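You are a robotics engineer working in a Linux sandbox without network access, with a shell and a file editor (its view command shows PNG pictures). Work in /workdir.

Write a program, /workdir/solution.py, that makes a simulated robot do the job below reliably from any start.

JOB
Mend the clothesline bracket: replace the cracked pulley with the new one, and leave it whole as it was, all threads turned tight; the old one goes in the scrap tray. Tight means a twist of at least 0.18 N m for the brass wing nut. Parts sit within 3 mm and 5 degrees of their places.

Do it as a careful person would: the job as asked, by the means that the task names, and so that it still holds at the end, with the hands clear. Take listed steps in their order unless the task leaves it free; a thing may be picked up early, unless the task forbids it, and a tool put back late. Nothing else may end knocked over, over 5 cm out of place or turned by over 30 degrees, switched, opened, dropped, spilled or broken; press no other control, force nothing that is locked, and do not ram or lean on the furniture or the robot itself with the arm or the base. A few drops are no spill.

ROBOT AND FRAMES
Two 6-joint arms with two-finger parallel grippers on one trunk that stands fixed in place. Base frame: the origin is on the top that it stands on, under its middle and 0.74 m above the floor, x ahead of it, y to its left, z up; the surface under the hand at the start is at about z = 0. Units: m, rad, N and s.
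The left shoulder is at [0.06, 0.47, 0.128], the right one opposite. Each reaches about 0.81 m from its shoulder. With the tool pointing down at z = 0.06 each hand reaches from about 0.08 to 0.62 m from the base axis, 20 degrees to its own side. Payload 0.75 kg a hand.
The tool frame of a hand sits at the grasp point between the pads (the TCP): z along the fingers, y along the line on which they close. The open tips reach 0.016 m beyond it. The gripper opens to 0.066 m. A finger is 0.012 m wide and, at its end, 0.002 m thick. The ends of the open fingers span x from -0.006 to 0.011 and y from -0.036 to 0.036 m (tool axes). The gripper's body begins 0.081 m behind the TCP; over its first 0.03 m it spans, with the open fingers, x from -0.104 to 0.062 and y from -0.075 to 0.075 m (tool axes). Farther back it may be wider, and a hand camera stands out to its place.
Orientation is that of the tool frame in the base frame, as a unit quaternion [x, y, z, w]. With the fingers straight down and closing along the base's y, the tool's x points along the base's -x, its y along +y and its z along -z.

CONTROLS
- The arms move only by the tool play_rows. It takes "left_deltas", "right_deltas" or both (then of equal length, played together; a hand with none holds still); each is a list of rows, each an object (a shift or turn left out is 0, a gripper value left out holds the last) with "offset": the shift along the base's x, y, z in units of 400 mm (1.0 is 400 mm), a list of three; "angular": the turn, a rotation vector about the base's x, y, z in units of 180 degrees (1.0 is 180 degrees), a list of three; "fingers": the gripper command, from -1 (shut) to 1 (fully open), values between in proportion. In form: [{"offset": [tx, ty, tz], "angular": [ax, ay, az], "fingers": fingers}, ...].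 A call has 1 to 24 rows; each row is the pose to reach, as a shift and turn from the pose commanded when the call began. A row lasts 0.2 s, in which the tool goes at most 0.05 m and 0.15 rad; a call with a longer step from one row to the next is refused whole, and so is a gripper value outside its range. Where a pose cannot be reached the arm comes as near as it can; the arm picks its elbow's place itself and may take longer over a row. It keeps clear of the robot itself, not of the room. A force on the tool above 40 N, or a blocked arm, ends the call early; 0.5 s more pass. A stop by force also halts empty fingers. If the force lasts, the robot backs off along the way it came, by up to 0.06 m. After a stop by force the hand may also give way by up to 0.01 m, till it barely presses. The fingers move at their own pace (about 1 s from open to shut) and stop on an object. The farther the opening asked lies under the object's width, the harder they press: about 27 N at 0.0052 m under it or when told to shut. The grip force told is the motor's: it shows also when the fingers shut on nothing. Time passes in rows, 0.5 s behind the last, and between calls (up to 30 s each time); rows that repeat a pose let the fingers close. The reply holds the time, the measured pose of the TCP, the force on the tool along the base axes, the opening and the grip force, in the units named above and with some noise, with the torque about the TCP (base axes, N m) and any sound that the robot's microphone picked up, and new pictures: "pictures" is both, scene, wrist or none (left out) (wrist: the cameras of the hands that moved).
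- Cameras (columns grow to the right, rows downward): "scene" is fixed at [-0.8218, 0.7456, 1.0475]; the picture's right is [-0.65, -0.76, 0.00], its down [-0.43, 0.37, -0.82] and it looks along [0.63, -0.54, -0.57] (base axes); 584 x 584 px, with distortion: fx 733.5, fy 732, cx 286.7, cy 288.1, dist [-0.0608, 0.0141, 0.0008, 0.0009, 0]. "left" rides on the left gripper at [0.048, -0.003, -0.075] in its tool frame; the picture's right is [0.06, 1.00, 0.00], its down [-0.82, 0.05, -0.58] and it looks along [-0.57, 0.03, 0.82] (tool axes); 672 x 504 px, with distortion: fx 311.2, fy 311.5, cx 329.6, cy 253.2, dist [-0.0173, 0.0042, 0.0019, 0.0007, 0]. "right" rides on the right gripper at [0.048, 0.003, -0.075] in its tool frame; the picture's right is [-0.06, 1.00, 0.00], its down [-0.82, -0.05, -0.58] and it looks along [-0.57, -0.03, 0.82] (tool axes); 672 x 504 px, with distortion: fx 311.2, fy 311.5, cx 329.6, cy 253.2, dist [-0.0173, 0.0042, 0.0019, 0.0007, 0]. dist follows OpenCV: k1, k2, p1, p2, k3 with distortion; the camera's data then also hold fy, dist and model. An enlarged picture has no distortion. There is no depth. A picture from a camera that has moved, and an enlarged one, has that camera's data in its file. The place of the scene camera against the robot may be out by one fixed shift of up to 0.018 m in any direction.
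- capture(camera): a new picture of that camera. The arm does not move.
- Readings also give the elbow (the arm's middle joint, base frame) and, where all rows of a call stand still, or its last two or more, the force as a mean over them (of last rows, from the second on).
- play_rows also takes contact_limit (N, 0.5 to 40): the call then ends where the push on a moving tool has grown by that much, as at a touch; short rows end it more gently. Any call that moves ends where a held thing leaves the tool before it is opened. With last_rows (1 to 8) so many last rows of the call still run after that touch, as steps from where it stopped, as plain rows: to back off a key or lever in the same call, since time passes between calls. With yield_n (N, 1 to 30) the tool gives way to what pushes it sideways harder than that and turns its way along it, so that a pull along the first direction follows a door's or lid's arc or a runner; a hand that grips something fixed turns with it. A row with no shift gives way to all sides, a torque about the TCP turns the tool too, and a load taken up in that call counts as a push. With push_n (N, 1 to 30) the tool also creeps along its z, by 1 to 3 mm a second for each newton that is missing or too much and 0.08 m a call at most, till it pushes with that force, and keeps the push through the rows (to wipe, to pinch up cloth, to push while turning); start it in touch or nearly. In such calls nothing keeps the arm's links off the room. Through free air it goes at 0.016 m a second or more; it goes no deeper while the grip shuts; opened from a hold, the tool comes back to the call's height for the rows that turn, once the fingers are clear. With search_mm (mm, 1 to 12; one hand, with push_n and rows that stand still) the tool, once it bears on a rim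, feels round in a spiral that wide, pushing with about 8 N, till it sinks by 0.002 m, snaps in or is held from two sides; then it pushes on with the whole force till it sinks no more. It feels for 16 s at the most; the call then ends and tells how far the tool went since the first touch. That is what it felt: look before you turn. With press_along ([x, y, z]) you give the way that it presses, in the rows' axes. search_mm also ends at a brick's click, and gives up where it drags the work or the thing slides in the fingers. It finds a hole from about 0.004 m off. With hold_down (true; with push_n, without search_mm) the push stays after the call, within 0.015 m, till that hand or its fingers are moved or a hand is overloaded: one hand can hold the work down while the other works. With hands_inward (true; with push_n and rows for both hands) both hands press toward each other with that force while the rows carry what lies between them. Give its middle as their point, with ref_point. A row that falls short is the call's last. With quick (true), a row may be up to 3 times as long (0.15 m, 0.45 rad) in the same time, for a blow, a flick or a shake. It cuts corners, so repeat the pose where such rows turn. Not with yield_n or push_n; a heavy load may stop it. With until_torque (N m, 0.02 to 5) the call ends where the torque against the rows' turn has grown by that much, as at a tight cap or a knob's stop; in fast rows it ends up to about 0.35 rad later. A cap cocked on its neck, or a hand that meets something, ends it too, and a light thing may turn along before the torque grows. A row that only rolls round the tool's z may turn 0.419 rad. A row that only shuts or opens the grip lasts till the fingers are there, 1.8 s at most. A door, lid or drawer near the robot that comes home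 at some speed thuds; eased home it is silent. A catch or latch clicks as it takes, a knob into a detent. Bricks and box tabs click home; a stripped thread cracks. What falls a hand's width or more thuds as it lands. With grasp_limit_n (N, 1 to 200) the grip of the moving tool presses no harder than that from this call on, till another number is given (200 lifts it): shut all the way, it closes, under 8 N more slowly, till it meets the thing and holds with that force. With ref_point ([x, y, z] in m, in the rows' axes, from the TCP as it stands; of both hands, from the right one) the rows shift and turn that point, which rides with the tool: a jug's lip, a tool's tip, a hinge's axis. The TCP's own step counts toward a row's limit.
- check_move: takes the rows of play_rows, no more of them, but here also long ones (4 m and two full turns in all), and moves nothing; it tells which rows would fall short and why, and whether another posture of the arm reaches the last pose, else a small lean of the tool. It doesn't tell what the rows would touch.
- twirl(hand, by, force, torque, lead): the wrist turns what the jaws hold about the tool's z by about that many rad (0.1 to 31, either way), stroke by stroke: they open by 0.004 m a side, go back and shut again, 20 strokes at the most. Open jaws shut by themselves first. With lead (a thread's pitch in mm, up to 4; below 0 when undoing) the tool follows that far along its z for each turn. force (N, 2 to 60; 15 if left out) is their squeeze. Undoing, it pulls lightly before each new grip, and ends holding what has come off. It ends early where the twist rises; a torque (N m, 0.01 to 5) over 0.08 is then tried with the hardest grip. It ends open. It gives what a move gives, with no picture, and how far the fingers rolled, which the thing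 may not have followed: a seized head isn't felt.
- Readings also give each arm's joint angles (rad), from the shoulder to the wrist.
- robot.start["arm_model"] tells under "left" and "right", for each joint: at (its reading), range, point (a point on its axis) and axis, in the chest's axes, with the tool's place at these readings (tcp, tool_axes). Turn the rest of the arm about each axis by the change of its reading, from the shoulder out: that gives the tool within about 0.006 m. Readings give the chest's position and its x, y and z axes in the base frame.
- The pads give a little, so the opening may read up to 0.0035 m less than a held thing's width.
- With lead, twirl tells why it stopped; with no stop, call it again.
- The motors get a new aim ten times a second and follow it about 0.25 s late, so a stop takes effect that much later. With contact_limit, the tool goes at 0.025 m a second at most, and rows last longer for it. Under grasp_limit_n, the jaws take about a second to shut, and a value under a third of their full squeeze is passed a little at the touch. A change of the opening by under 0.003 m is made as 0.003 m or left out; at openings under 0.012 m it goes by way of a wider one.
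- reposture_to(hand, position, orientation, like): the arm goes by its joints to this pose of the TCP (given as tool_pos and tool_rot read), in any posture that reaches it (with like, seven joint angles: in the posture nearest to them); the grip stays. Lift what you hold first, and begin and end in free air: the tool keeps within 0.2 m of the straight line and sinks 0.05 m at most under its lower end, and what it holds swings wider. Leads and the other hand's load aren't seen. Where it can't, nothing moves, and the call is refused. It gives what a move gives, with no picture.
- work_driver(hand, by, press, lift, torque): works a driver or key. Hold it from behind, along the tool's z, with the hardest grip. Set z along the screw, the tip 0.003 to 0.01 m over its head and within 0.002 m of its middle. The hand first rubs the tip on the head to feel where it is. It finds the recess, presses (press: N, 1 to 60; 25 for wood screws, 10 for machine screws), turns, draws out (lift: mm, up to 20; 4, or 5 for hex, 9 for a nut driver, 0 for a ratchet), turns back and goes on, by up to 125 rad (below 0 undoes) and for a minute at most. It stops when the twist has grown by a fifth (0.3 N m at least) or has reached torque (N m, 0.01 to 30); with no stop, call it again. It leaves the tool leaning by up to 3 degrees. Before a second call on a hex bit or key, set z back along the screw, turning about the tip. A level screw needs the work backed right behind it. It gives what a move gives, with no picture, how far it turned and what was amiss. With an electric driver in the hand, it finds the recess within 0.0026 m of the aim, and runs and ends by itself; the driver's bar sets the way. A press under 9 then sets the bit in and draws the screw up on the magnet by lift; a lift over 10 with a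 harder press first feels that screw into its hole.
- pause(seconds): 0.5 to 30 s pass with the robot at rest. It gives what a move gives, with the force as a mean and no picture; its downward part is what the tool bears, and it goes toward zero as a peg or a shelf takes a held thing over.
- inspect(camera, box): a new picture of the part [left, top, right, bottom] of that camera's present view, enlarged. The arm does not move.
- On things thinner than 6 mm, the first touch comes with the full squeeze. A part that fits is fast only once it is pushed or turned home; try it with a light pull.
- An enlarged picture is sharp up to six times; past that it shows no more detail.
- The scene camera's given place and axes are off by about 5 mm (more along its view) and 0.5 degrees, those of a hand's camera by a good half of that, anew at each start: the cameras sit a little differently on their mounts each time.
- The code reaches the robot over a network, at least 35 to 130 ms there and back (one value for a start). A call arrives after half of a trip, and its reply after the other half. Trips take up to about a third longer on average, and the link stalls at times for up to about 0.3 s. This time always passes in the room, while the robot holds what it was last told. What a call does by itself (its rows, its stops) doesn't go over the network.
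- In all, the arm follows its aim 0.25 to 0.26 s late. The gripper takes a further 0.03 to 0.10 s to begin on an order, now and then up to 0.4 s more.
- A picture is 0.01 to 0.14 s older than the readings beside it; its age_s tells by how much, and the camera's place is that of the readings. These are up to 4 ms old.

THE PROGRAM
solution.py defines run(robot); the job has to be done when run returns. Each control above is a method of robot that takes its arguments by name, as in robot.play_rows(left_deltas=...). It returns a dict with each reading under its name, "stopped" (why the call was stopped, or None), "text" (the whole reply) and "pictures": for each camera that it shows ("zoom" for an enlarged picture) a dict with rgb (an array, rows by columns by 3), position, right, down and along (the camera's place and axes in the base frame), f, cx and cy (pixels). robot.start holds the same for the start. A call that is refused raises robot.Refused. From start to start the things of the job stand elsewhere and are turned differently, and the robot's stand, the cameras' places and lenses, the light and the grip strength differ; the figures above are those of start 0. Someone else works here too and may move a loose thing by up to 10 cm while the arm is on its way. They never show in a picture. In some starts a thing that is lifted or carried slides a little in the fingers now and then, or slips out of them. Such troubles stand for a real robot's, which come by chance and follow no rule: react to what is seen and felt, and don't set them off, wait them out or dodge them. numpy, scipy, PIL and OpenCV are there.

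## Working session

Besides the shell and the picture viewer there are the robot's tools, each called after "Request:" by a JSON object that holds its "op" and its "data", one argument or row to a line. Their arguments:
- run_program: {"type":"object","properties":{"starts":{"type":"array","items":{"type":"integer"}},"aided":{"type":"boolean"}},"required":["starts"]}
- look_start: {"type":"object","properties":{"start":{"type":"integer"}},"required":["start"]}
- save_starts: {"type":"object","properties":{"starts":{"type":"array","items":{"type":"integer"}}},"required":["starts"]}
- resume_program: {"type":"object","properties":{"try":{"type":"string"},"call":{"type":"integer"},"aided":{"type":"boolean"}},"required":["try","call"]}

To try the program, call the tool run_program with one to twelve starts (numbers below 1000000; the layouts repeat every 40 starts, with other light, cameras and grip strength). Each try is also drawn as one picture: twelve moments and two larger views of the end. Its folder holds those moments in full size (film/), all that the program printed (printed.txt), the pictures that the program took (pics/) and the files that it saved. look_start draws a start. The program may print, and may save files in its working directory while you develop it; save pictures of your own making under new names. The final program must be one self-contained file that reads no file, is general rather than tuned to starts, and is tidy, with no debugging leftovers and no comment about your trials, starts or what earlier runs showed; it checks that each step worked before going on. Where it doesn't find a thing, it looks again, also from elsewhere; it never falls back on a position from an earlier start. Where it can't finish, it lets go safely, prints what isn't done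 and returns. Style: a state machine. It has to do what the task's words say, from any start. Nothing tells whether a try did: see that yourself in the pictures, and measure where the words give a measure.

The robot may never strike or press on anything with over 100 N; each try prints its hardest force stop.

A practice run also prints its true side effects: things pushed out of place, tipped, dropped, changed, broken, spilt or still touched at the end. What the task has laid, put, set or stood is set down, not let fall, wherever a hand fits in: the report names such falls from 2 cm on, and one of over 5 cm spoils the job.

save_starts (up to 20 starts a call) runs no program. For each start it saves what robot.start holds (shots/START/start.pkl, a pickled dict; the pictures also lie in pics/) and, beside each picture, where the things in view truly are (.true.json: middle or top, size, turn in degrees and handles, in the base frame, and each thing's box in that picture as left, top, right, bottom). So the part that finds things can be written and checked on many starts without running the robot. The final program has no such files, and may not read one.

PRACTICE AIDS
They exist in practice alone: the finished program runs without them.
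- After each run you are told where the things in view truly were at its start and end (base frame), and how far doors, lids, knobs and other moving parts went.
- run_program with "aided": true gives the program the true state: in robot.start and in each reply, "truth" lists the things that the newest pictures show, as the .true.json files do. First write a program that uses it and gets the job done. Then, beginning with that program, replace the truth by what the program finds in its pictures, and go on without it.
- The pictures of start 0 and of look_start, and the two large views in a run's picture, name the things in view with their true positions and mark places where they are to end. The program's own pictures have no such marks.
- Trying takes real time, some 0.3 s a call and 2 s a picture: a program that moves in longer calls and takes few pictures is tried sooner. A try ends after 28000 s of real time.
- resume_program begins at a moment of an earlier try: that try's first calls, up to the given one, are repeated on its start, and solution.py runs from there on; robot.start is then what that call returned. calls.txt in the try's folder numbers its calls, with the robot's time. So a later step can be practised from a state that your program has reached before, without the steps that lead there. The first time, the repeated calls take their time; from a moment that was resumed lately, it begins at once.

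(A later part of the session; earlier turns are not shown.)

Request:
{"op": "run_program", "data": {
  "starts": [40,43,52,53,55,61,62,65,66,44,63,67],
  "aided": true
}}

```text
start 40: the program ran to its end; ended at 1699 s after 784 calls; force stops 1, the hardest at 52 N; side effects: none; picture: runs/025_start40/film.png
truly, at the start (base frame, m): pulley middle [0.195, -0.015, 0.068], turned -90.0 degrees; pulley middle [0.234, -0.332, 0.009], turned -114.0 degrees; pulley middle [0.195, -0.195, 0.068], turned -90.0 degrees; keeper bar middle [0.195, -0.105, 0.083], turned -90.0 degrees; brass wing nut middle [0.195, -0.015, 0.099], turned -90.0 degrees; brass wing nut middle [0.195, -0.195, 0.099], turned -90.0 degrees; cracked pulley middle [0.195, -0.105, 0.068], turned -90.0 degrees; scrap tray top [0.23, 0.195, 0.004], turned -86.0 degrees; leaflet middle [0.492, -0.034, 0.133], turned -73.0 degrees; scrap tray middle [0.23, 0.195, 0.014], turned -86.0 degrees
truly, at the end (base frame, m): pulley middle [0.195, -0.015, 0.068], turned -90.0 degrees; pulley middle [0.195, -0.105, 0.068], turned -154.0 degrees; pulley middle [0.195, -0.195, 0.068], turned -90.0 degrees; keeper bar middle [0.195, -0.106, 0.083], turned -90.0 degrees; brass wing nut middle [0.195, -0.015, 0.099], turned -128.0 degrees; brass wing nut middle [0.195, -0.195, 0.099], turned 51.0 degrees; cracked pulley middle [0.229, 0.198, 0.013], turned -173.0 degrees; scrap tray top [0.23, 0.195, 0.004], turned -86.0 degrees; scrap tray middle [0.23, 0.195, 0.014], turned -86.0 degrees
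626 tighten: the right arm fell short: stopped in row 8 (right hand): the force on the tool passed its limit at 52 N (the readings are from after the stop); the commanded pose is now the measured one
678 tighten: the right arm fell short: stopped in row 6 (right hand): the arm was blocked (hand on something outside); the commanded pose is now the measured one
784 Done: the bracket is mended.
calls 784 time 1698.6

start 43: the program ran to its end; ended at 1806 s after 844 calls; force stops 0; side effects: none; picture: runs/025_start43/film.png
truly, at the start (base frame, m): pulley middle [0.155, -0.035, 0.068], turned 90.0 degrees; pulley middle [0.235, 0.372, 0.009], turned 14.0 degrees; pulley middle [0.155, 0.145, 0.068], turned 90.0 degrees; keeper bar middle [0.155, 0.055, 0.083], turned 90.0 degrees; brass wing nut middle [0.155, -0.035, 0.099], turned 90.0 degrees; brass wing nut middle [0.155, 0.145, 0.099], turned 90.0 degrees; cracked pulley middle [0.155, 0.055, 0.068], turned 90.0 degrees; scrap tray top [0.12, -0.245, 0.004], turned 94.0 degrees; scrap tray middle [0.12, -0.245, 0.014], turned 94.0 degrees
truly, at the end (base frame, m): pulley middle [0.155, -0.034, 0.068], turned 90.0 degrees; pulley middle [0.155, 0.055, 0.068], turned 119.0 degrees; pulley middle [0.155, 0.145, 0.068], turned 90.0 degrees; keeper bar middle [0.155, 0.056, 0.083], turned 90.0 degrees; brass wing nut middle [0.155, -0.035, 0.099], turned -126.0 degrees; brass wing nut middle [0.155, 0.145, 0.099], turned -131.0 degrees; cracked pulley middle [0.123, -0.248, 0.013], turned -173.0 degrees; scrap tray top [0.12, -0.246, 0.004], turned 94.0 degrees; scrap tray middle [0.12, -0.246, 0.014], turned 94.0 degrees
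413 mount: the left arm fell short: out of reach
844 Done: the bracket is mended.
calls 844 time 1805.8

start 52: the program ran to its end; ended at 1994 s after 936 calls; force stops 3, the hardest at 40 N; side effects: none; picture: runs/025_start52/film.png
truly, at the start (base frame, m): pulley middle [0.295, -0.015, 0.068], turned -90.0 degrees; pulley middle [0.263, -0.407, 0.009], turned -49.0 degrees; pulley middle [0.295, -0.195, 0.068], turned -90.0 degrees; keeper bar middle [0.295, -0.105, 0.083], turned -90.0 degrees; brass wing nut middle [0.295, -0.015, 0.099], turned -90.0 degrees; brass wing nut middle [0.295, -0.195, 0.099], turned -90.0 degrees; cracked pulley middle [0.295, -0.105, 0.068], turned -90.0 degrees; scrap tray top [0.33, 0.195, 0.004], turned -86.0 degrees; scrap tray middle [0.33, 0.195, 0.014], turned -86.0 degrees; leaflet middle [0.593, -0.068, 0.133], turned -82.0 degrees
truly, at the end (base frame, m): pulley middle [0.295, -0.015, 0.068], turned -90.0 degrees; pulley middle [0.295, -0.105, 0.068], turned -141.0 degrees; pulley middle [0.295, -0.196, 0.068], turned -91.0 degrees; keeper bar middle [0.294, -0.106, 0.083], turned -90.0 degrees; brass wing nut middle [0.295, -0.015, 0.099], turned 54.0 degrees; cracked pulley middle [0.327, 0.192, 0.013], turned -16.0 degrees; scrap tray top [0.33, 0.195, 0.004], turned -86.0 degrees; scrap tray middle [0.33, 0.195, 0.014], turned -86.0 degrees; leaflet middle [0.593, -0.068, 0.133], turned -82.0 degrees
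455 mount: the keeper bar is not where it was
922 lay_aside: the right arm fell short: stopped in row 9 (right hand): the force on the tool passed its limit at 40 N (the readings are from after the stop); the commanded pose is now the measured one
927 recover: the right arm fell short: stopped in row 2 (right hand): the force on the tool passed its limit at 40 N (the readings are from after the stop); the commanded pose is now the measured one
932 recover: the right arm fell short: stopped in row 2 (right hand): the force on the tool passed its limit at 40 N (the readings are from after the stop); the commanded pose is now the measured one
934 recover: the wing nut slipped out of the fingers
936 recover: the right hand cannot reach [ 0.303 -0.013  0.19 ]
calls 936 time 1994.3

start 53: the program ran to its end; ended at 5645 s after 2496 calls; force stops 0; side effects: none; picture: runs/025_start53/film.png
truly, at the start (base frame, m): pulley middle [0.155, 0.015, 0.068], turned 90.0 degrees; pulley middle [0.01, 0.338, 0.009], turned 63.0 degrees; pulley middle [0.155, 0.195, 0.068], turned 90.0 degrees; keeper bar middle [0.155, 0.105, 0.083], turned 90.0 degrees; brass wing nut middle [0.155, 0.015, 0.099], turned 90.0 degrees; brass wing nut middle [0.155, 0.195, 0.099], turned 90.0 degrees; cracked pulley middle [0.155, 0.105, 0.068], turned 90.0 degrees; scrap tray top [0.173, 0.037, 0.004], turned -14.0 degrees; scrap tray middle [0.173, 0.037, 0.014], turned -14.0 degrees
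truly, at the end (base frame, m): pulley middle [0.155, 0.015, 0.068], turned 98.0 degrees; pulley middle [0.155, 0.105, 0.068], turned 73.0 degrees; pulley middle [0.155, 0.195, 0.068], turned 90.0 degrees; keeper bar middle [0.156, 0.104, 0.083], turned 90.0 degrees; brass wing nut middle [0.155, 0.015, 0.099], turned -130.0 degrees; brass wing nut middle [0.155, 0.195, 0.099], turned -126.0 degrees; cracked pulley middle [0.198, 0.041, 0.013], turned 174.0 degrees; scrap tray top [0.172, 0.039, 0.004], turned -14.0 degrees
1263 tighten: the wing nut does not come tight
1875 tighten: the wing nut does not come tight
2496 Done: the bracket is mended.
calls 2496 time 5645.0

start 55: the program ran to its end; ended at 1783 s after 844 calls; force stops 0; side effects: none; picture: runs/025_start55/film.png
truly, at the start (base frame, m): pulley middle [0.205, 0.015, 0.068], turned 90.0 degrees; pulley middle [0.16, 0.034, 0.009], turned -82.0 degrees; pulley middle [0.205, 0.195, 0.068], turned 90.0 degrees; keeper bar middle [0.205, 0.105, 0.083], turned 90.0 degrees; brass wing nut middle [0.205, 0.015, 0.099], turned 90.0 degrees; brass wing nut middle [0.205, 0.195, 0.099], turned 90.0 degrees; cracked pulley middle [0.205, 0.105, 0.068], turned 90.0 degrees; scrap tray top [0.17, -0.195, 0.004], turned 94.0 degrees; scrap tray middle [0.17, -0.195, 0.014], turned 94.0 degrees
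truly, at the end (base frame, m): pulley middle [0.204, 0.015, 0.068], turned 92.0 degrees; pulley middle [0.205, 0.105, 0.068], turned -158.0 degrees; pulley middle [0.205, 0.195, 0.068], turned 90.0 degrees; keeper bar middle [0.205, 0.106, 0.083], turned 90.0 degrees; brass wing nut middle [0.205, 0.015, 0.099], turned 56.0 degrees; brass wing nut middle [0.205, 0.195, 0.099], turned -136.0 degrees; cracked pulley middle [0.17, -0.191, 0.013], turned 165.0 degrees; scrap tray middle [0.17, -0.195, 0.014], turned 94.0 degrees
844 Done: the bracket is mended.
calls 844 time 1782.0

start 61: the program ran to its end; ended at 1841 s after 888 calls; force stops 0; side effects: none; picture: runs/025_start61/film.png
truly, at the start (base frame, m): pulley middle [0.195, -0.015, 0.068], turned -90.0 degrees; pulley middle [0.237, -0.096, 0.009], turned 169.0 degrees; pulley middle [0.195, -0.195, 0.068], turned -90.0 degrees; keeper bar middle [0.195, -0.105, 0.083], turned -90.0 degrees; brass wing nut middle [0.195, -0.015, 0.099], turned -90.0 degrees; brass wing nut middle [0.195, -0.195, 0.099], turned -90.0 degrees; cracked pulley middle [0.195, -0.105, 0.068], turned -90.0 degrees; scrap tray top [0.23, 0.195, 0.004], turned -86.0 degrees; leaflet middle [0.532, -0.12, 0.133], turned -81.0 degrees; scrap tray middle [0.23, 0.195, 0.014], turned -86.0 degrees
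truly, at the end (base frame, m): pulley middle [0.195, -0.015, 0.068], turned -90.0 degrees; pulley middle [0.195, -0.105, 0.068], turned 76.0 degrees; pulley middle [0.195, -0.195, 0.068], turned -90.0 degrees; keeper bar middle [0.195, -0.106, 0.083], turned -90.0 degrees; brass wing nut middle [0.195, -0.015, 0.099], turned -128.0 degrees; brass wing nut middle [0.195, -0.195, 0.099], turned 36.0 degrees; cracked pulley middle [0.231, 0.197, 0.013], turned -174.0 degrees; scrap tray top [0.23, 0.195, 0.004], turned -86.0 degrees; scrap tray middle [0.23, 0.195, 0.014], turned -86.0 degrees
888 Done: the bracket is mended.
calls 888 time 1840.8

start 62: the program ran to its end; ended at 1807 s after 847 calls; force stops 0; side effects: none; picture: runs/025_start62/film.png
truly, at the start (base frame, m): pulley middle [0.155, -0.035, 0.068], turned 90.0 degrees; pulley middle [0.236, 0.277, 0.009], turned 1.0 degrees; pulley middle [0.155, 0.145, 0.068], turned 90.0 degrees; keeper bar middle [0.155, 0.055, 0.083], turned 90.0 degrees; brass wing nut middle [0.155, -0.035, 0.099], turned 90.0 degrees; brass wing nut middle [0.155, 0.145, 0.099], turned 90.0 degrees; cracked pulley middle [0.155, 0.055, 0.068], turned 90.0 degrees; scrap tray middle [0.134, 0.027, 0.014], turned 16.0 degrees
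truly, at the end (base frame, m): pulley middle [0.155, -0.035, 0.068], turned 80.0 degrees; pulley middle [0.156, 0.055, 0.068], turned 69.0 degrees; pulley middle [0.155, 0.145, 0.068], turned 90.0 degrees; keeper bar middle [0.155, 0.055, 0.083], turned 90.0 degrees; brass wing nut middle [0.155, -0.035, 0.099], turned -149.0 degrees; brass wing nut middle [0.155, 0.145, 0.099], turned -131.0 degrees; cracked pulley middle [0.109, 0.03, 0.013], turned -11.0 degrees; scrap tray top [0.134, 0.027, 0.004], turned 16.0 degrees
847 Done: the bracket is mended.
calls 847 time 1806.9

start 65: the program ran to its end; ended at 773 s after 385 calls; force stops 0; side effects: tendedero cracked is still touched; picture: runs/025_start65/film.png
truly, at the start (base frame, m): pulley middle [0.145, -0.065, 0.068], turned -90.0 degrees; pulley middle [-0.08, -0.122, 0.009], turned 19.0 degrees; pulley middle [0.145, -0.245, 0.068], turned -90.0 degrees; keeper bar middle [0.145, -0.155, 0.083], turned -90.0 degrees; brass wing nut middle [0.145, -0.065, 0.099], turned -90.0 degrees; brass wing nut middle [0.145, -0.245, 0.099], turned -90.0 degrees; cracked pulley middle [0.145, -0.155, 0.068], turned -90.0 degrees; scrap tray top [0.18, 0.145, 0.004], turned -86.0 degrees; leaflet middle [0.454, -0.245, 0.133], turned -103.0 degrees
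truly, at the end (base frame, m): pulley middle [0.145, -0.065, 0.068], turned -90.0 degrees; pulley middle [-0.08, -0.122, 0.009], turned 19.0 degrees; keeper bar middle [0.325, -0.01, 0.005], turned -90.0 degrees; brass wing nut middle [0.267, -0.101, 0.011], turned 89.0 degrees; brass wing nut middle [0.265, -0.221, 0.011], turned 90.0 degrees; cracked pulley middle [0.178, 0.148, 0.1], turned -85.0 degrees; scrap tray top [0.18, 0.145, 0.004], turned -86.0 degrees; scrap tray middle [0.18, 0.145, 0.014], turned -86.0 degrees
380 scrap: the right arm fell short: out of reach
381 recover: the right hand cannot reach [0.185 0.143 0.139]
382 recover: the right hand cannot reach [0.185 0.143 0.139]
383 recover: the right hand cannot reach [0.185 0.143 0.139]
384 recover: the right hand cannot reach [0.185 0.143 0.139]
385 recover: the right hand cannot reach [0.185 0.143 0.139]
calls 385 time 772.9

start 66: the program ran to its end; ended at 993 s after 583 calls; force stops 0; side effects: none; picture: runs/025_start66/film.png
truly, at the start (base frame, m): pulley middle [0.105, -0.035, 0.068], turned 90.0 degrees; pulley middle [0.228, 0.064, 0.009], turned -143.0 degrees; pulley middle [0.105, 0.145, 0.068], turned 90.0 degrees; keeper bar middle [0.105, 0.055, 0.083], turned 90.0 degrees; brass wing nut middle [0.105, -0.035, 0.099], turned 90.0 degrees; brass wing nut middle [0.105, 0.145, 0.099], turned 90.0 degrees; cracked pulley middle [0.105, 0.055, 0.068], turned 90.0 degrees; scrap tray top [0.07, -0.245, 0.004], turned 94.0 degrees; scrap tray middle [0.07, -0.245, 0.014], turned 94.0 degrees
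truly, at the end (base frame, m): pulley middle [0.105, -0.035, 0.068], turned 90.0 degrees; pulley middle [0.113, 0.055, 0.088], turned -70.0 degrees; pulley middle [0.105, 0.145, 0.068], turned 90.0 degrees; keeper bar middle [0.327, 0.133, 0.005], turned 89.0 degrees; brass wing nut middle [0.245, -0.093, 0.011], turned -91.0 degrees; brass wing nut middle [0.247, 0.16, 0.011], turned -90.0 degrees; cracked pulley middle [0.073, -0.246, 0.013], turned -168.0 degrees; scrap tray top [0.07, -0.245, 0.004], turned 94.0 degrees; scrap tray middle [0.07, -0.245, 0.014], turned 94.0 degrees; leaflet middle [-0.204, 0.112, 0.133], turned 90.0 degrees
436 mount: the new pulley is not where it was
466 mount: the new pulley is not where it was
495 mount: the new pulley is not where it was
525 mount: the new pulley is not where it was
554 mount: the new pulley is not where it was
583 mount: the new pulley is not where it was
calls 583 time 992.7

start 44: the program ran to its end; ended at 1838 s after 874 calls; force stops 0; side effects: none; picture: runs/025_start44/film.png
truly, at the start (base frame, m): pulley middle [0.105, -0.035, 0.068], turned 90.0 degrees; pulley middle [0.22, 0.351, 0.009], turned -81.0 degrees; pulley middle [0.105, 0.145, 0.068], turned 90.0 degrees; keeper bar middle [0.105, 0.055, 0.083], turned 90.0 degrees; brass wing nut middle [0.105, -0.035, 0.099], turned 90.0 degrees; brass wing nut middle [0.105, 0.145, 0.099], turned 90.0 degrees; cracked pulley middle [0.105, 0.055, 0.068], turned 90.0 degrees; scrap tray top [0.07, -0.245, 0.004], turned 94.0 degrees; scrap tray middle [0.07, -0.245, 0.014], turned 94.0 degrees
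truly, at the end (base frame, m): pulley middle [0.105, -0.035, 0.068], turned 90.0 degrees; pulley middle [0.105, 0.055, 0.068], turned -173.0 degrees; pulley middle [0.105, 0.145, 0.068], turned 90.0 degrees; keeper bar middle [0.105, 0.055, 0.083], turned 90.0 degrees; brass wing nut middle [0.105, -0.035, 0.099], turned 52.0 degrees; brass wing nut middle [0.105, 0.145, 0.099], turned -130.0 degrees; cracked pulley middle [0.071, -0.243, 0.013], turned 46.0 degrees; scrap tray top [0.07, -0.245, 0.004], turned 94.0 degrees; scrap tray middle [0.07, -0.245, 0.014], turned 94.0 degrees
874 Done: the bracket is mended.
calls 874 time 1837.0

start 63: the program ran to its end; ended at 2002 s after 959 calls; force stops 0; side effects: none; picture: runs/025_start63/film.png
truly, at the start (base frame, m): pulley middle [0.195, 0.085, 0.068], turned -90.0 degrees; pulley middle [0.046, -0.121, 0.009], turned 92.0 degrees; pulley middle [0.195, -0.095, 0.068], turned -90.0 degrees; keeper bar middle [0.195, -0.005, 0.083], turned -90.0 degrees; brass wing nut middle [0.195, 0.085, 0.099], turned -90.0 degrees; brass wing nut middle [0.195, -0.095, 0.099], turned -90.0 degrees; cracked pulley middle [0.195, -0.005, 0.068], turned -90.0 degrees; scrap tray top [0.17, -0.019, 0.004], turned 34.0 degrees; leaflet middle [0.435, 0.138, 0.133], turned -88.0 degrees; scrap tray middle [0.17, -0.019, 0.014], turned 34.0 degrees
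truly, at the end (base frame, m): pulley middle [0.195, 0.084, 0.068], turned -90.0 degrees; pulley middle [0.195, -0.005, 0.068], turned 40.0 degrees; pulley middle [0.196, -0.095, 0.068], turned -91.0 degrees; keeper bar middle [0.195, -0.006, 0.083], turned -90.0 degrees; brass wing nut middle [0.195, 0.085, 0.099], turned -128.0 degrees; brass wing nut middle [0.195, -0.095, 0.099], turned 46.0 degrees; cracked pulley middle [0.147, -0.018, 0.013], turned -2.0 degrees; scrap tray top [0.161, -0.019, 0.004], turned 32.0 degrees; leaflet middle [0.435, 0.138, 0.133], turned -88.0 degrees
396 scrap: the right arm fell short: out of reach
959 Done: the bracket is mended.
calls 959 time 2001.8

start 67: the program ran to its end; ended at 1679 s after 808 calls; force stops 1, the hardest at 50 N; side effects: none; picture: runs/025_start67/film.png
truly, at the start (base frame, m): pulley middle [0.195, -0.015, 0.068], turned -90.0 degrees; pulley middle [0.146, -0.093, 0.009], turned -64.0 degrees; pulley middle [0.195, -0.195, 0.068], turned -90.0 degrees; keeper bar middle [0.195, -0.105, 0.083], turned -90.0 degrees; brass wing nut middle [0.195, -0.015, 0.099], turned -90.0 degrees; brass wing nut middle [0.195, -0.195, 0.099], turned -90.0 degrees; cracked pulley middle [0.195, -0.105, 0.068], turned -90.0 degrees; scrap tray top [0.23, 0.195, 0.004], turned -86.0 degrees; leaflet middle [0.428, 0.033, 0.133], turned -94.0 degrees; scrap tray middle [0.23, 0.195, 0.014], turned -86.0 degrees
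truly, at the end (base frame, m): pulley middle [0.195, -0.015, 0.068], turned -90.0 degrees; pulley middle [0.195, -0.105, 0.068], turned 15.0 degrees; pulley middle [0.195, -0.195, 0.068], turned -90.0 degrees; keeper bar middle [0.194, -0.106, 0.083], turned -90.0 degrees; brass wing nut middle [0.195, -0.015, 0.099], turned 52.0 degrees; brass wing nut middle [0.195, -0.195, 0.099], turned 53.0 degrees; cracked pulley middle [0.236, 0.195, 0.013], turned -171.0 degrees; scrap tray top [0.23, 0.195, 0.004], turned -86.0 degrees; scrap tray middle [0.23, 0.195, 0.014], turned -86.0 degrees
681 tighten: the right arm fell short: stopped in row 8 (right hand): the force on the tool passed its limit at 50 N (the readings are from after the stop); the commanded pose is now the measured one
808 Done: the bracket is mended.
calls 808 time 1678.9
```

```bash
cd /workdir/runs; w() { awk -v a=$2 -v b=$3 '$1>=a && $1<=b' 025_start$1/dbg.txt | cut -c1-${4:-190}; }; echo 40; w 40 612 627; echo 67; w 67 670 682
```

```text
40
 613 1309.1    align right True ['0.85/336'] [0.5, 3.6, 0.9] [1.4, -1.1, 0.6]
 613 1309.1   follow wing nut True ['0.99/78', '1.00/79'] [198.2, -12.3, 91.9] y90 t0.9 d [0.9, 0.1, -1.0] tool [-2.0, 1.0, 87.1] TRUE [195.0, -15.0, 105.0] y-92 t0 err [3.0, 2.6, -2.6]
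 617 1322.2    settle 3 [198.2, -10.0, 137.4] y-90 t0.0 [-0.3, 1.0, -1.7] F [0.6, 2.3, -0.5]
 618 1322.2    align right True ['0.97/185'] [-1.2, -2.6, -0.4] [0.4, 0.0, -0.0]
 618 1322.2   follow wing nut True ['0.95/100', '0.95/99'] [197.3, -12.3, 93.8] y90 t0.5 d [-0.9, 0.0, 1.9] tool [2.3, 1.9, 41.1] TRUE [195.0, -15.0, 105.0] y-92 t0 err [2.4, 2.6, -0.7]
 621 1333.3    settle 3 [197.3, -10.0, 113.3] y-90 t0.0 [-0.2, 0.0, -0.2] F [0.0, -2.6, -0.8]
 622 1333.3    align right True ['0.94/203'] [-0.3, 0.1, 0.1] [0.2, -0.1, 0.0]
 622 1333.3   follow wing nut True ['0.97/119', '0.97/119'] [197.3, -12.6, 94.3] y90 t0.6 d [0.1, -0.3, 0.5] tool [2.7, -1.6, 18.6] TRUE [195.0, -15.0, 105.0] y-92 t0 err [2.4, 2.3, -0.2]
 624 1341.1    play right 24 {'push_n': 3} [196.7, -24.9, 112.0] F [-3.5, -11.4, 7.0] Tz 0.12 w 0.0132 
 624 1341.1    twist -3.11 Tz 0.12 F [-3.5, -11.4, 7.0] w 0.0132 j7 2.81
 626 1345.1    play right 8 {} [228.6, -8.5, 106.4] F [-0.7, 0.3, -0.8] Tz -0.03 w 0.05 ['stopped in row 8 (right hand): the force on the tool passed its limit at 52 N (the readings are from
 626 1345.1 ## tighten: the right arm fell short: stopped in row 8 (right hand): the force on the tool passed its limit at 52 N (the readings are from after the stop); the commanded pose is 
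67
 671 1377.1    play right 24 {'push_n': 3} [189.6, -12.7, 110.6] F [-0.8, -4.3, 6.7] Tz 0.11 w 0.0132 
 671 1377.1    twist -3.14 Tz 0.11 F [-0.8, -4.3, 6.7] w 0.0132 j7 2.83
 676 1391.2    settle 3 [202.0, -16.2, 114.2] y-90 t0.0 [-0.2, -0.2, -0.6] F [-0.2, 0.2, -1.3]
 677 1391.2    align right True ['0.95/197'] [0.1, -0.1, 0.0] [0.1, 0.0, 0.0]
 677 1391.2   follow wing nut True ['0.96/106', '0.97/107'] [202.1, -18.3, 93.8] y-88 t1.3 d [0.0, 0.2, -0.8] tool [0.9, -1.0, 19.8] TRUE [195.0, -15.0, 104.0] y93 t0 err [7.3, -3.3, 0.3]
 679 1399.2    play right 24 {'push_n': 3} [189.3, -14.4, 109.7] F [-0.1, -1.6, 9.5] Tz 0.13 w 0.0132 
 679 1399.2    twist -3.15 Tz 0.13 F [-0.1, -1.6, 9.5] w 0.0132 j7 2.82
 681 1403.3    play right 8 {} [219.1, 2.1, 108.0] F [0.1, -0.6, -0.9] Tz 0.09 w 0.05 ['stopped in row 8 (right hand): the force on the tool passed its limit at 50 N (the readings are from a
 681 1403.3 ## tighten: the right arm fell short: stopped in row 8 (right hand): the force on the tool passed its limit at 50 N (the readings are from after the stop); the commanded pose is 
```

```bash
cd /workdir/runs; w() { awk -v a=$2 -v b=$3 '$1>=a && $1<=b' 025_start$1/dbg.txt | grep -v '  align' | cut -c1-${4:-190}; }; w 40 627 679 170 | grep -v "route\|settle"; for s in 43 55 61 62 44 63; do grep "24 {'push_n" 025_start$s/dbg.txt | cut -c1-120 | head -4; done
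```

```text
 629 1349.0    shift [0.0, 0.0, 50.0] -> [-3.4, -0.8, 38.9] F [-0.3, -1.3, -3.7] w 0.066
 629 1349.0 ## tighten wing nut
 630 1349.0  plan strokes right 4.14 [199.3, -12.2, 107.5] y-178 t0.0 [0. 0. 1.] 0.5s
 634 1355.1   follow wing nut True ['0.33/27', '0.33/27', '0.98/80', '0.99/79'] [198.7, -12.5, 92.2] y-20 t1.0 d [1.4, 0.1, -2.2] tool [3.7, -1.0, 85.8] TRUE [195.0, -15.
 639 1368.1   follow wing nut True ['1.00/103', '0.99/101'] [198.0, -12.5, 93.6] y-20 t0.6 d [-0.8, -0.1, 1.4] tool [2.9, -0.7, 43.5] TRUE [195.0, -15.0, 104.0] y158 t0 e
 642 1376.5   follow wing nut True ['0.98/117', '0.98/117'] [197.9, -12.1, 93.9] y-20 t0.8 d [-0.1, 0.3, 0.3] tool [2.3, 1.0, 19.5] TRUE [195.0, -15.0, 104.0] y158 t0 err
 644 1381.4    play right 9 {'push_n': 3} [196.5, -25.6, 111.9] F [-1.7, -4.9, 4.7] Tz 0.12 w 0.0132 
 644 1381.4    twist -1.20 Tz 0.12 F [-1.7, -4.9, 4.7] w 0.0132 j7 2.83
 650 1395.9   follow wing nut True ['0.98/120', '0.98/120'] [198.1, -12.2, 93.6] y-88 t1.7 d [0.2, -0.0, -0.3] tool [1.9, 1.1, 18.4] TRUE [195.0, -15.0, 104.0] y91 t0 err
 652 1400.2   follow wing nut True ['0.98/116', '0.98/116'] [198.2, -12.1, 93.4] y-88 t1.6 d [0.1, 0.1, -0.1] tool [1.6, -1.1, 19.6] TRUE [195.0, -15.0, 104.0] y91 t0 err
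 654 1408.1    play right 24 {'push_n': 3} [196.4, -25.0, 111.9] F [-2.1, -10.6, 6.2] Tz 0.11 w 0.0132 
 654 1408.1    twist -3.16 Tz 0.11 F [-2.1, -10.6, 6.2] w 0.0132 j7 2.83
 660 1422.4   follow wing nut True ['0.99/123', '0.98/123'] [198.2, -12.2, 93.2] y92 t1.9 d [-0.0, -0.1, -0.3] tool [4.3, -1.7, 18.7] TRUE [195.0, -15.0, 104.0] y-89 t0 e
 662 1426.5   follow wing nut True ['0.97/117', '0.97/118'] [198.2, -12.1, 92.9] y92 t1.7 d [0.0, 0.1, -0.2] tool [2.5, -1.8, 19.4] TRUE [195.0, -15.0, 104.0] y-89 t0 err
 664 1434.5    play right 24 {'push_n': 3} [196.4, -24.9, 110.8] F [-1.7, -8.7, 6.3] Tz 0.14 w 0.0132 
 664 1434.5    twist -3.15 Tz 0.14 F [-1.7, -8.7, 6.3] w 0.0132 j7 2.83
 670 1448.6   follow wing nut True ['0.94/118', '0.94/118'] [198.2, -12.1, 92.7] y-88 t1.7 d [0.0, -0.1, -0.3] tool [3.2, -1.3, 17.2] TRUE [195.0, -15.0, 103.0] y91 t0 er
 672 1452.8   follow wing nut True ['0.98/118', '0.98/119'] [198.2, -12.1, 92.6] y-88 t1.7 d [0.0, 0.1, -0.1] tool [2.3, -1.0, 19.0] TRUE [195.0, -15.0, 103.0] y91 t0 err
 674 1460.8    play right 24 {'push_n': 3} [196.4, -25.4, 110.1] F [-1.6, -7.6, 8.0] Tz 0.14 w 0.0132 
 674 1460.8    twist -3.14 Tz 0.14 F [-1.6, -7.6, 8.0] w 0.0132 j7 2.83
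 678 1469.8    play right 17 {} [235.3, -24.5, 109.0] F [1.3, 2.0, 0.2] Tz -0.02 w 0.05 ['stopped in row 6 (right hand): the arm was blocked (hand on something outside); 
 678 1469.8 ## tighten: the right arm fell short: stopped in row 6 (right hand): the arm was blocked (hand on something outside); the commanded pose is now the measured o
 595 1195.1    play left 24 {'push_n': 3} [150.5, 134.0, 112.6] F [-1.7, 0.1, 6.8] Tz 0.08 w 0.0134 
 602 1214.5    play left 24 {'push_n': 3} [150.6, 133.7, 111.3] F [-1.4, 0.1, 4.6] Tz 0.1 w 0.0134 
 609 1233.3    play left 24 {'push_n': 3} [150.7, 133.2, 111.2] F [-1.6, 0.8, 5.6] Tz 0.13 w 0.0134 
 617 1256.0    play left 24 {'push_n': 3} [150.8, 134.1, 110.6] F [-1.2, -0.3, 3.9] Tz 0.1 w 0.0131 
 604 1175.7    play left 24 {'push_n': 3} [200.8, 181.3, 109.9] F [0.5, -0.3, 7.2] Tz 0.14 w 0.0133 
 612 1197.0    play left 24 {'push_n': 3} [200.9, 181.4, 109.1] F [-1.9, 2.3, 6.4] Tz 0.13 w 0.0133 
 619 1215.3    play left 24 {'push_n': 3} [200.8, 180.8, 108.9] F [-0.2, -1.8, 6.8] Tz 0.15 w 0.0133 
 706 1446.0    play left 24 {'push_n': 3} [198.4, -0.0, 108.1] F [-0.7, 2.3, 5.4] Tz 0.12 w 0.0133 
 644 1248.2    play right 24 {'push_n': 3} [194.5, -197.5, 113.6] F [-1.9, -2.9, 8.6] Tz 0.17 w 0.0131 
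 652 1270.5    play right 24 {'push_n': 3} [194.7, -197.4, 113.3] F [-2.4, -1.9, 7.8] Tz 0.14 w 0.0131 
 659 1288.8    play right 24 {'push_n': 3} [194.6, -196.7, 111.7] F [-3.1, -2.9, 5.3] Tz 0.15 w 0.0131 
 666 1307.3    play right 24 {'push_n': 3} [194.5, -195.9, 112.2] F [-2.1, -1.2, 7.3] Tz 0.12 w 0.0131 
 599 1196.0    play left 24 {'push_n': 3} [153.0, 146.6, 112.6] F [-1.3, 2.4, 5.0] Tz 0.03 w 0.0133 
 607 1218.0    play left 24 {'push_n': 3} [153.1, 147.8, 113.3] F [-0.2, 3.4, 6.4] Tz 0.07 w 0.0133 
 615 1240.2    play left 24 {'push_n': 3} [153.1, 146.6, 112.4] F [0.2, -0.8, 5.5] Tz 0.07 w 0.0133 
 623 1262.0    play left 24 {'push_n': 3} [153.3, 146.5, 111.3] F [-0.3, 1.1, 6.8] Tz 0.07 w 0.0133 
 633 1248.7    play left 24 {'push_n': 3} [92.4, 135.7, 116.5] F [-0.1, 2.3, 8.2] Tz 0.08 w 0.0127 
 641 1270.7    play left 24 {'push_n': 3} [92.5, 135.4, 117.7] F [-0.5, 5.2, 4.6] Tz 0.08 w 0.0127 
 649 1292.7    play left 24 {'push_n': 3} [92.5, 136.4, 115.5] F [-2.1, 5.4, 4.9] Tz 0.15 w 0.0127 
 657 1314.9    play left 24 {'push_n': 3} [92.7, 135.0, 116.6] F [-2.2, 5.5, 5.9] Tz 0.09 w 0.0127 
 689 1343.7    play right 24 {'push_n': 3} [194.0, -96.4, 110.8] F [-0.4, 1.0, 6.6] Tz 0.13 w 0.0134 
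 697 1365.9    play right 24 {'push_n': 3} [193.8, -95.9, 111.8] F [0.4, -0.5, 5.1] Tz 0.12 w 0.0132 
 705 1388.0    play right 24 {'push_n': 3} [194.1, -96.6, 111.6] F [0.3, 0.2, 4.0] Tz 0.12 w 0.0132 
 713 1410.0    play right 24 {'push_n': 3} [194.1, -95.9, 109.4] F [-0.8, 0.2, 6.5] Tz 0.06 w 0.0125 
```

```bash
cd /workdir/runs; w() { awk -v a=$2 -v b=$3 '$1>=a && $1<=b' 025_start$1/dbg.txt | cut -c1-${4:-190}; }; echo 66;  w 66 405 467 200 | grep -v route;
```

```text
66
 405  801.4    align left False ['0.00/0'] [0.0, 0.0, 0.0] [0.0, 0.0, 0.0]
 405  801.4   follow new pulley True ['0.97/152', '0.97/152'] [240.1, 62.8, -0.8] y2 t0.6 d [-0.1, -0.1, -0.1] tool [2.0, 0.7, 18.2] TRUE [228.0, 64.0, 9.0] y-143 t0 err [12.2, -1.1, -0.8]
 407  806.0    shift [0.0, 0.0, 50.0] -> [0.4, 0.8, 42.0] F [0.3, -0.7, -3.6] w 0.0547
 408  806.0   hold new pulley True ['0.86/150'] [1.6, 0.1, 18.2] y180 t0.5 w 0.0547 at [240.8, 63.9, 41.8] y2 t1.1 TRUE [228.0, 64.0, 52.0] y-143 t1 err [12.9, -0.2, -1.2]
 409  806.0  plan put left 0.27 [117.0, 55.6, 77.2] y-91 t0.5 [0. 0. 1.] 0.2s
 414  813.5    align left False ['0.97/34', '0.97/34'] [0.0, 0.0, 0.0] [0.0, 0.0, 0.0]
 414  813.5   hold new pulley True ['0.80/124'] [1.6, 0.1, 18.4] y180 t1.2 w 0.0547 at [120.9, 47.4, 121.3] y89 t3.0 TRUE [109.0, 49.0, 130.0] y-57 t3 err [11.7, -1.9, 0.3]
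 414  813.5    offset [4.1, -6.4, 62.3]
 417  825.4    settle 3 [117.1, 55.8, 110.3] y-92 t1.2 [0.3, 0.1, -1.6] F [1.0, -4.3, 0.5]
 418  825.4    align left True ['0.98/63'] [0.7, -0.2, 1.2] [-0.0, -0.2, -0.0]
 418  825.4   hold new pulley True ['0.82/129'] [1.6, 0.1, 18.4] y179 t1.1 w 0.0547 at [116.4, 51.7, 91.5] y89 t0.3 TRUE [105.0, 54.0, 99.0] y-57 t1 err [11.4, -2.3, 1.5]
 418  825.4    offset [-0.5, -2.0, 32.5]
 420  833.3    settle 2 [117.1, 55.6, 110.3] y-92 t1.1 [0.5, -0.2, -0.3] F [0.2, -1.2, -1.1]
 421  833.3    align left True ['0.98/62'] [0.3, -0.1, -0.3] [-0.0, 0.0, -0.0]
 421  833.3   hold new pulley True ['0.83/130'] [1.6, 0.1, 18.3] y179 t0.9 w 0.0547 at [117.0, 52.2, 91.7] y89 t0.2 TRUE [106.0, 55.0, 99.0] y-57 t1 err [11.0, -2.8, 1.7]
 421  833.3    offset [0.1, -1.5, 32.7]
 424  844.5    settle 3 [117.0, 55.6, 110.3] y-92 t0.9 [-0.9, 0.4, -0.9] F [-0.3, -0.2, -1.5]
 425  844.5    align left True ['0.98/60'] [-0.4, 0.3, 0.2] [-0.0, 0.1, 0.0]
 425  844.5   hold new pulley True ['0.81/126'] [1.7, 0.1, 18.3] y179 t0.7 w 0.0547 at [115.3, 53.0, 91.1] y89 t0.1 TRUE [104.0, 56.0, 99.0] y-57 t2 err [11.3, -3.0, 1.1]
 425  844.5    offset [-1.5, -0.7, 32.1]
 428  855.6    settle 3 [117.0, 55.5, 110.3] y-92 t0.7 [-0.2, -0.4, -0.8] F [0.2, -4.1, -0.7]
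 429  855.6    align left True ['1.00/62'] [0.3, -0.0, -0.1] [-0.0, -0.0, 0.0]
 429  855.6   hold new pulley True ['0.81/127'] [1.6, 0.1, 18.4] y179 t1.0 w 0.0547 at [116.1, 51.6, 90.9] y89 t0.3 TRUE [105.0, 54.0, 98.0] y-57 t1 err [11.1, -2.4, 1.9]
 429  855.6    offset [-0.7, -2.0, 31.9]
 430  860.6    play left 2 {'push_n': 8, 'search_mm': 4} [112.5, 66.3, 80.0] F [-0.8, -0.5, 2.2] Tz 0.03 w 0.0547 ['the left tool went since the first touch: [-0.0001, 0.0001, -0.0163]', 'stopped in r
 431  860.6    align left True ['0.97/91'] [0.6, 0.3, -0.5] [-0.0, 0.2, -0.0]
 431  860.6   hold new pulley True ['0.88/154'] [1.6, 0.1, 18.2] y179 t0.8 w 0.0547 at [116.4, 50.6, 60.1] y89 t0.7 TRUE [105.0, 54.0, 68.0] y-57 t1 err [11.4, -3.3, 1.1]
 431  860.6    offset [-0.5, -3.0, 1.1]
 432  878.6    play left 2 {'push_n': 8, 'search_mm': 4} [113.0, 67.1, 78.8] F [-8.4, 9.4, 12.5] Tz 0.05 w 0.0546 ['the left tool went since the first touch: [0.0008, 0.001, -0.0008]']
 433  878.6    align left True ['0.94/91'] [-0.4, 0.3, -0.2] [-0.0, 0.2, -0.0]
 433  878.6   hold new pulley True ['0.87/154'] [1.5, 0.1, 17.4] y180 t2.1 w 0.0546 at [116.7, 51.3, 59.7] y87 t0.6 TRUE [106.0, 55.0, 68.0] y-57 t1 err [10.7, -3.6, 0.7]
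 433  878.6    offset [0.1, -2.1, 0.7]
 435  882.3    shift [0.0, 0.0, 55.0] -> [7.5, 1.8, 42.7] F [-1.8, 0.4, -3.8] w 0.0658
 436  882.3    align left False ['0.45/101', '0.53/115'] [0.0, 0.0, 0.0] [0.0, 0.0, 0.0]
 436  882.3   follow new pulley False ['0.39/55', '0.30/45', '0.30/45'] [117.4, 52.8, 60.1] y87 t0.6 d [0.0, 0.0, 0.0] tool [3.7, 11.7, 52.3] TRUE [111.0, 55.0, 88.0] y-67 t43 err [6.4, -2.1, -18.9]
 436  882.3 ## mount: the new pulley is not where it was
 438  886.3    shift [0.0, 0.0, 50.0] -> [4.1, 0.3, 48.3] F [-1.0, -0.6, -2.7] w 0.0656
 439  887.3 ## find new pulley
 443  891.6    align left True ['0.97/178'] [-0.4, -3.1, -1.0] [-0.4, 0.0, -0.1]
 443  891.6   follow new pulley False ['0.15/18', '0.29/35', '0.29/35'] [117.4, 52.8, 60.1] y87 t0.6 d [0.0, 0.0, 0.0] tool [17.5, -2.7, 128.1] TRUE [113.0, 55.0, 88.0] y-70 t51 err [4.4, -2.1, -18.9]
 443  891.6   search new pulley False ['0.34/11'] [117.4, 52.8, 60.1] y87 t0.6 TRUE [113.0, 55.0, 88.0] y-70 t51 err [4.4, -2.1, -18.9]
 447  894.9    align left True ['0.94/121'] [-2.0, -1.2, 0.1] [0.0, -0.4, -0.2]
 447  894.9   follow new pulley False ['0.14/10', '0.14/8', '0.14/8'] [117.4, 52.8, 60.1] y87 t0.6 d [0.0, 0.0, 0.0] tool [-30.3, 51.1, 128.5] TRUE [113.0, 55.0, 88.0] y-70 t51 err [4.4, -2.1, -18.9]
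 447  894.9   search new pulley False ['0.38/11'] [117.4, 52.8, 60.1] y87 t0.6 TRUE [113.0, 55.0, 88.0] y-70 t51 err [4.4, -2.1, -18.9]
 451  898.2    align left False ['0.97/33'] [0.0, 0.0, 0.0] [0.0, 0.0, 0.0]
 451  898.2   follow new pulley True ['0.84/26', '0.87/26'] [119.5, 54.6, 62.6] y86 t0.1 d [2.2, 1.8, 2.5] tool [77.2, 54.0, 125.4] TRUE [113.0, 55.0, 88.0] y-70 t51 err [6.5, -0.4, -16.4]
 451  898.2 ## mount new pulley
 457  898.2    check: right hand would fall short: row 7, 8, 9, 10, 11, 12 (row 7: the arm would meet the other arm; short by 0.105 m and 0.209 rad; no clear posture reaches the last pose from here; i
 458  898.2    check: right hand would fall short: row 7, 8, 9, 10, 11, 12 (row 7: the arm would meet the other arm; short by 0.083 m and 0.175 rad; no clear posture reaches the last pose from here; i
 459  898.2    check: right hand would fall short: row 7, 8, 9, 10, 11, 12 (row 7: the arm would meet the other arm; short by 0.079 m and 0.157 rad; no clear posture reaches the last pose from here; i
 460  898.2    check: right hand would fall short: row 7, 8, 9, 10, 11, 12 (row 7: the arm would meet the other arm; short by 0.078 m and 0.175 rad; no clear posture reaches the last pose from here; i
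 461  898.2    check: right hand would fall short: row 7, 8, 9, 10, 11, 12 (row 7: the arm would meet the other arm; short by 0.011 m and 0.035 rad; another posture of the arm reaches the last pose)
 462  898.2    check: right hand would fall short: row 7, 8, 9, 10, 11, 12 (row 7: the arm would meet the other arm; short by 0.069 m and 0.175 rad; no clear posture reaches the last pose from here; i
 463  898.2  plan put left 0.26 [115.6, 52.6, 78.0] y-91 t0.0 [0. 0. 1.] 0.1s
 463  898.2  plan transfer left 0.45 [119.7, 56.9, 81.6] y-94 t0.1 [0. 0. 1.] 2.1s
 466  906.0    align left True ['1.00/73'] [2.3, 2.8, 3.4] [0.3, -0.5, 0.2]
 466  906.0   follow new pulley False ['0.33/39', '0.43/55', '0.43/55'] [119.5, 54.6, 62.6] y86 t0.1 d [0.0, 0.0, 0.0] tool [1.1, 24.6, 81.5] TRUE [113.0, 55.0, 88.0] y-70 t51 err [6.5, -0.4, -16.4]
 466  906.0   search new pulley False ['0.40/49'] [119.5, 54.6, 62.6] y86 t0.1 TRUE [113.0, 55.0, 88.0] y-70 t51 err [6.5, -0.4, -16.4]
 466  906.0 ## mount: the new pulley is not where it was
```

```bash
cd /workdir/runs; w() { awk -v a=$2 -v b=$3 '$1>=a && $1<=b' 025_start$1/dbg.txt | cut -c1-${4:-190}; }; echo 53; grep '##' 025_start53/dbg.txt; w 53 690 740 200 | grep -v "route\|settle"
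```

```text
53
  36   47.8 ## unscrew wing nut
 152  321.0 ## unscrew wing nut
 300  681.8 ## lay_aside keeper bar
 328  733.4 ## scrap cracked pulley
 382  816.5 ## mount new pulley
 397  827.9 ## mount new pulley
 442  904.8 ## mount keeper bar
 451  912.3 ## mount keeper bar
 493  995.4 ## mount wing nut
 499  999.7 ## mount wing nut
 540 1070.9 ## mount wing nut
 546 1075.8 ## mount wing nut
 584 1141.5 ## tighten wing nut
 688 1420.4 ## tighten wing nut
1263 2781.4 ## tighten: the wing nut does not come tight
1266 2785.3 ## tighten wing nut
1875 4211.1 ## tighten: the wing nut does not come tight
1878 4215.0 ## tighten wing nut
2467 5614.8 ## inspect 
2496 5645.0 ## Done: the bracket is mended.
 692 1424.7    align left True ['0.95/173'] [-1.6, 6.7, 1.0] [-0.7, -0.1, -0.3]
 692 1424.7   follow wing nut True ['0.99/73', '0.99/73'] [154.8, 11.9, 89.8] y89 t1.4 d [0.4, -1.1, -1.7] tool [-3.1, -7.2, 89.5] TRUE [155.0, 15.0, 105.0] y-91 t0 err [-0.5, -3.1, -4.7]
 697 1437.4    align left True ['0.97/188'] [-0.5, 1.3, -0.2] [-0.1, -0.3, -0.1]
 697 1437.4   follow wing nut True ['0.91/90', '0.91/92'] [154.3, 12.8, 92.4] y89 t1.0 d [-0.5, 1.2, 2.7] tool [1.2, -0.4, 41.0] TRUE [155.0, 15.0, 105.0] y-91 t0 err [-0.9, -2.3, -2.1]
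 700 1445.0    align left True ['0.95/203'] [-0.5, 0.0, -0.1] [0.0, -0.3, -0.1]
 700 1445.0   follow wing nut True ['0.89/102', '0.91/104'] [154.3, 13.0, 93.6] y89 t0.9 d [-0.0, 0.6, 1.1] tool [1.8, 0.1, 18.9] TRUE [155.0, 15.0, 105.0] y-91 t0 err [-0.9, -2.0, -0.9]
 702 1449.7    play left 9 {'push_n': 3} [152.2, 14.2, 110.1] F [-0.2, 0.8, 7.2] Tz 0.1 w 0.0133 
 702 1449.7    twist -1.15 Tz 0.1 F [-0.2, 0.8, 7.2] w 0.0133 j7 -1.44
 708 1464.1    align left True ['0.92/193'] [-0.3, -1.8, -0.1] [0.0, -0.8, 0.2]
 708 1464.1   follow wing nut True ['0.95/107', '0.95/107'] [154.5, 13.5, 93.0] y23 t1.0 d [0.2, 0.8, -0.5] tool [0.4, 0.8, 18.4] TRUE [155.0, 15.0, 105.0] y-157 t0 err [-0.6, -1.4, -1.5]
 711 1471.8    align left True ['0.94/205'] [-0.1, -0.1, 0.2] [0.1, -0.1, 0.0]
 711 1471.8   follow wing nut True ['0.94/108', '0.94/108'] [154.4, 13.3, 93.4] y23 t1.3 d [-0.2, -0.1, 0.4] tool [2.4, 0.2, 18.7] TRUE [155.0, 15.0, 105.0] y-157 t0 err [-0.8, -1.5, -1.1]
 713 1479.7    play left 24 {'push_n': 3} [152.4, 13.4, 109.1] F [-2.5, 6.8, 5.0] Tz 0.12 w 0.0136 
 713 1479.7    twist -3.16 Tz 0.12 F [-2.5, 6.8, 5.0] w 0.0136 j7 -1.42
 719 1494.9    align left True ['0.91/204'] [0.1, -0.3, -0.3] [0.0, -0.1, 0.0]
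 719 1494.9   follow wing nut True ['0.91/105', '0.91/105'] [154.4, 13.3, 92.9] y-156 t1.3 d [-0.0, 0.0, -0.5] tool [3.0, 0.2, 19.4] TRUE [155.0, 15.0, 104.0] y24 t0 err [-0.8, -1.5, -0.6]
 721 1502.8    play left 24 {'push_n': 3} [151.0, 13.0, 109.4] F [-1.1, -1.3, 11.4] Tz 0.11 w 0.0134 
 721 1502.8    twist -3.15 Tz 0.11 F [-1.1, -1.3, 11.4] w 0.0134 j7 -1.42
 727 1517.5    align left True ['0.90/211'] [-0.1, 0.1, 0.3] [0.1, 0.0, -0.0]
 727 1517.5   follow wing nut True ['0.88/107', '0.88/107'] [154.3, 13.3, 92.8] y25 t1.3 d [-0.1, 0.0, -0.2] tool [6.8, -1.0, 17.9] TRUE [155.0, 15.0, 104.0] y-155 t0 err [-0.8, -1.4, -0.8]
 731 1528.4    align left True ['0.96/202'] [-0.0, -0.2, -0.3] [0.0, -0.0, -0.0]
 731 1528.4   follow wing nut True ['0.95/111', '0.95/111'] [154.3, 13.3, 92.5] y25 t1.5 d [0.0, 0.0, -0.2] tool [3.5, -0.1, 19.1] TRUE [155.0, 15.0, 104.0] y-155 t0 err [-0.9, -1.5, -1.0]
 733 1536.5    play left 24 {'push_n': 3} [151.1, 12.8, 108.8] F [-2.9, 3.2, 3.0] Tz 0.11 w 0.0136 
 733 1536.5    twist -3.18 Tz 0.11 F [-2.9, 3.2, 3.0] w 0.0136 j7 -1.42
 739 1551.0    align left True ['0.93/216'] [0.0, -0.2, 0.4] [0.0, 0.1, -0.1]
 739 1551.0   follow wing nut True ['0.89/105', '0.89/105'] [154.2, 13.3, 92.2] y-156 t1.3 d [-0.1, -0.1, -0.3] tool [5.2, -0.9, 19.2] TRUE [155.0, 15.0, 103.0] y23 t0 err [-1.0, -1.5, -0.3]
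```

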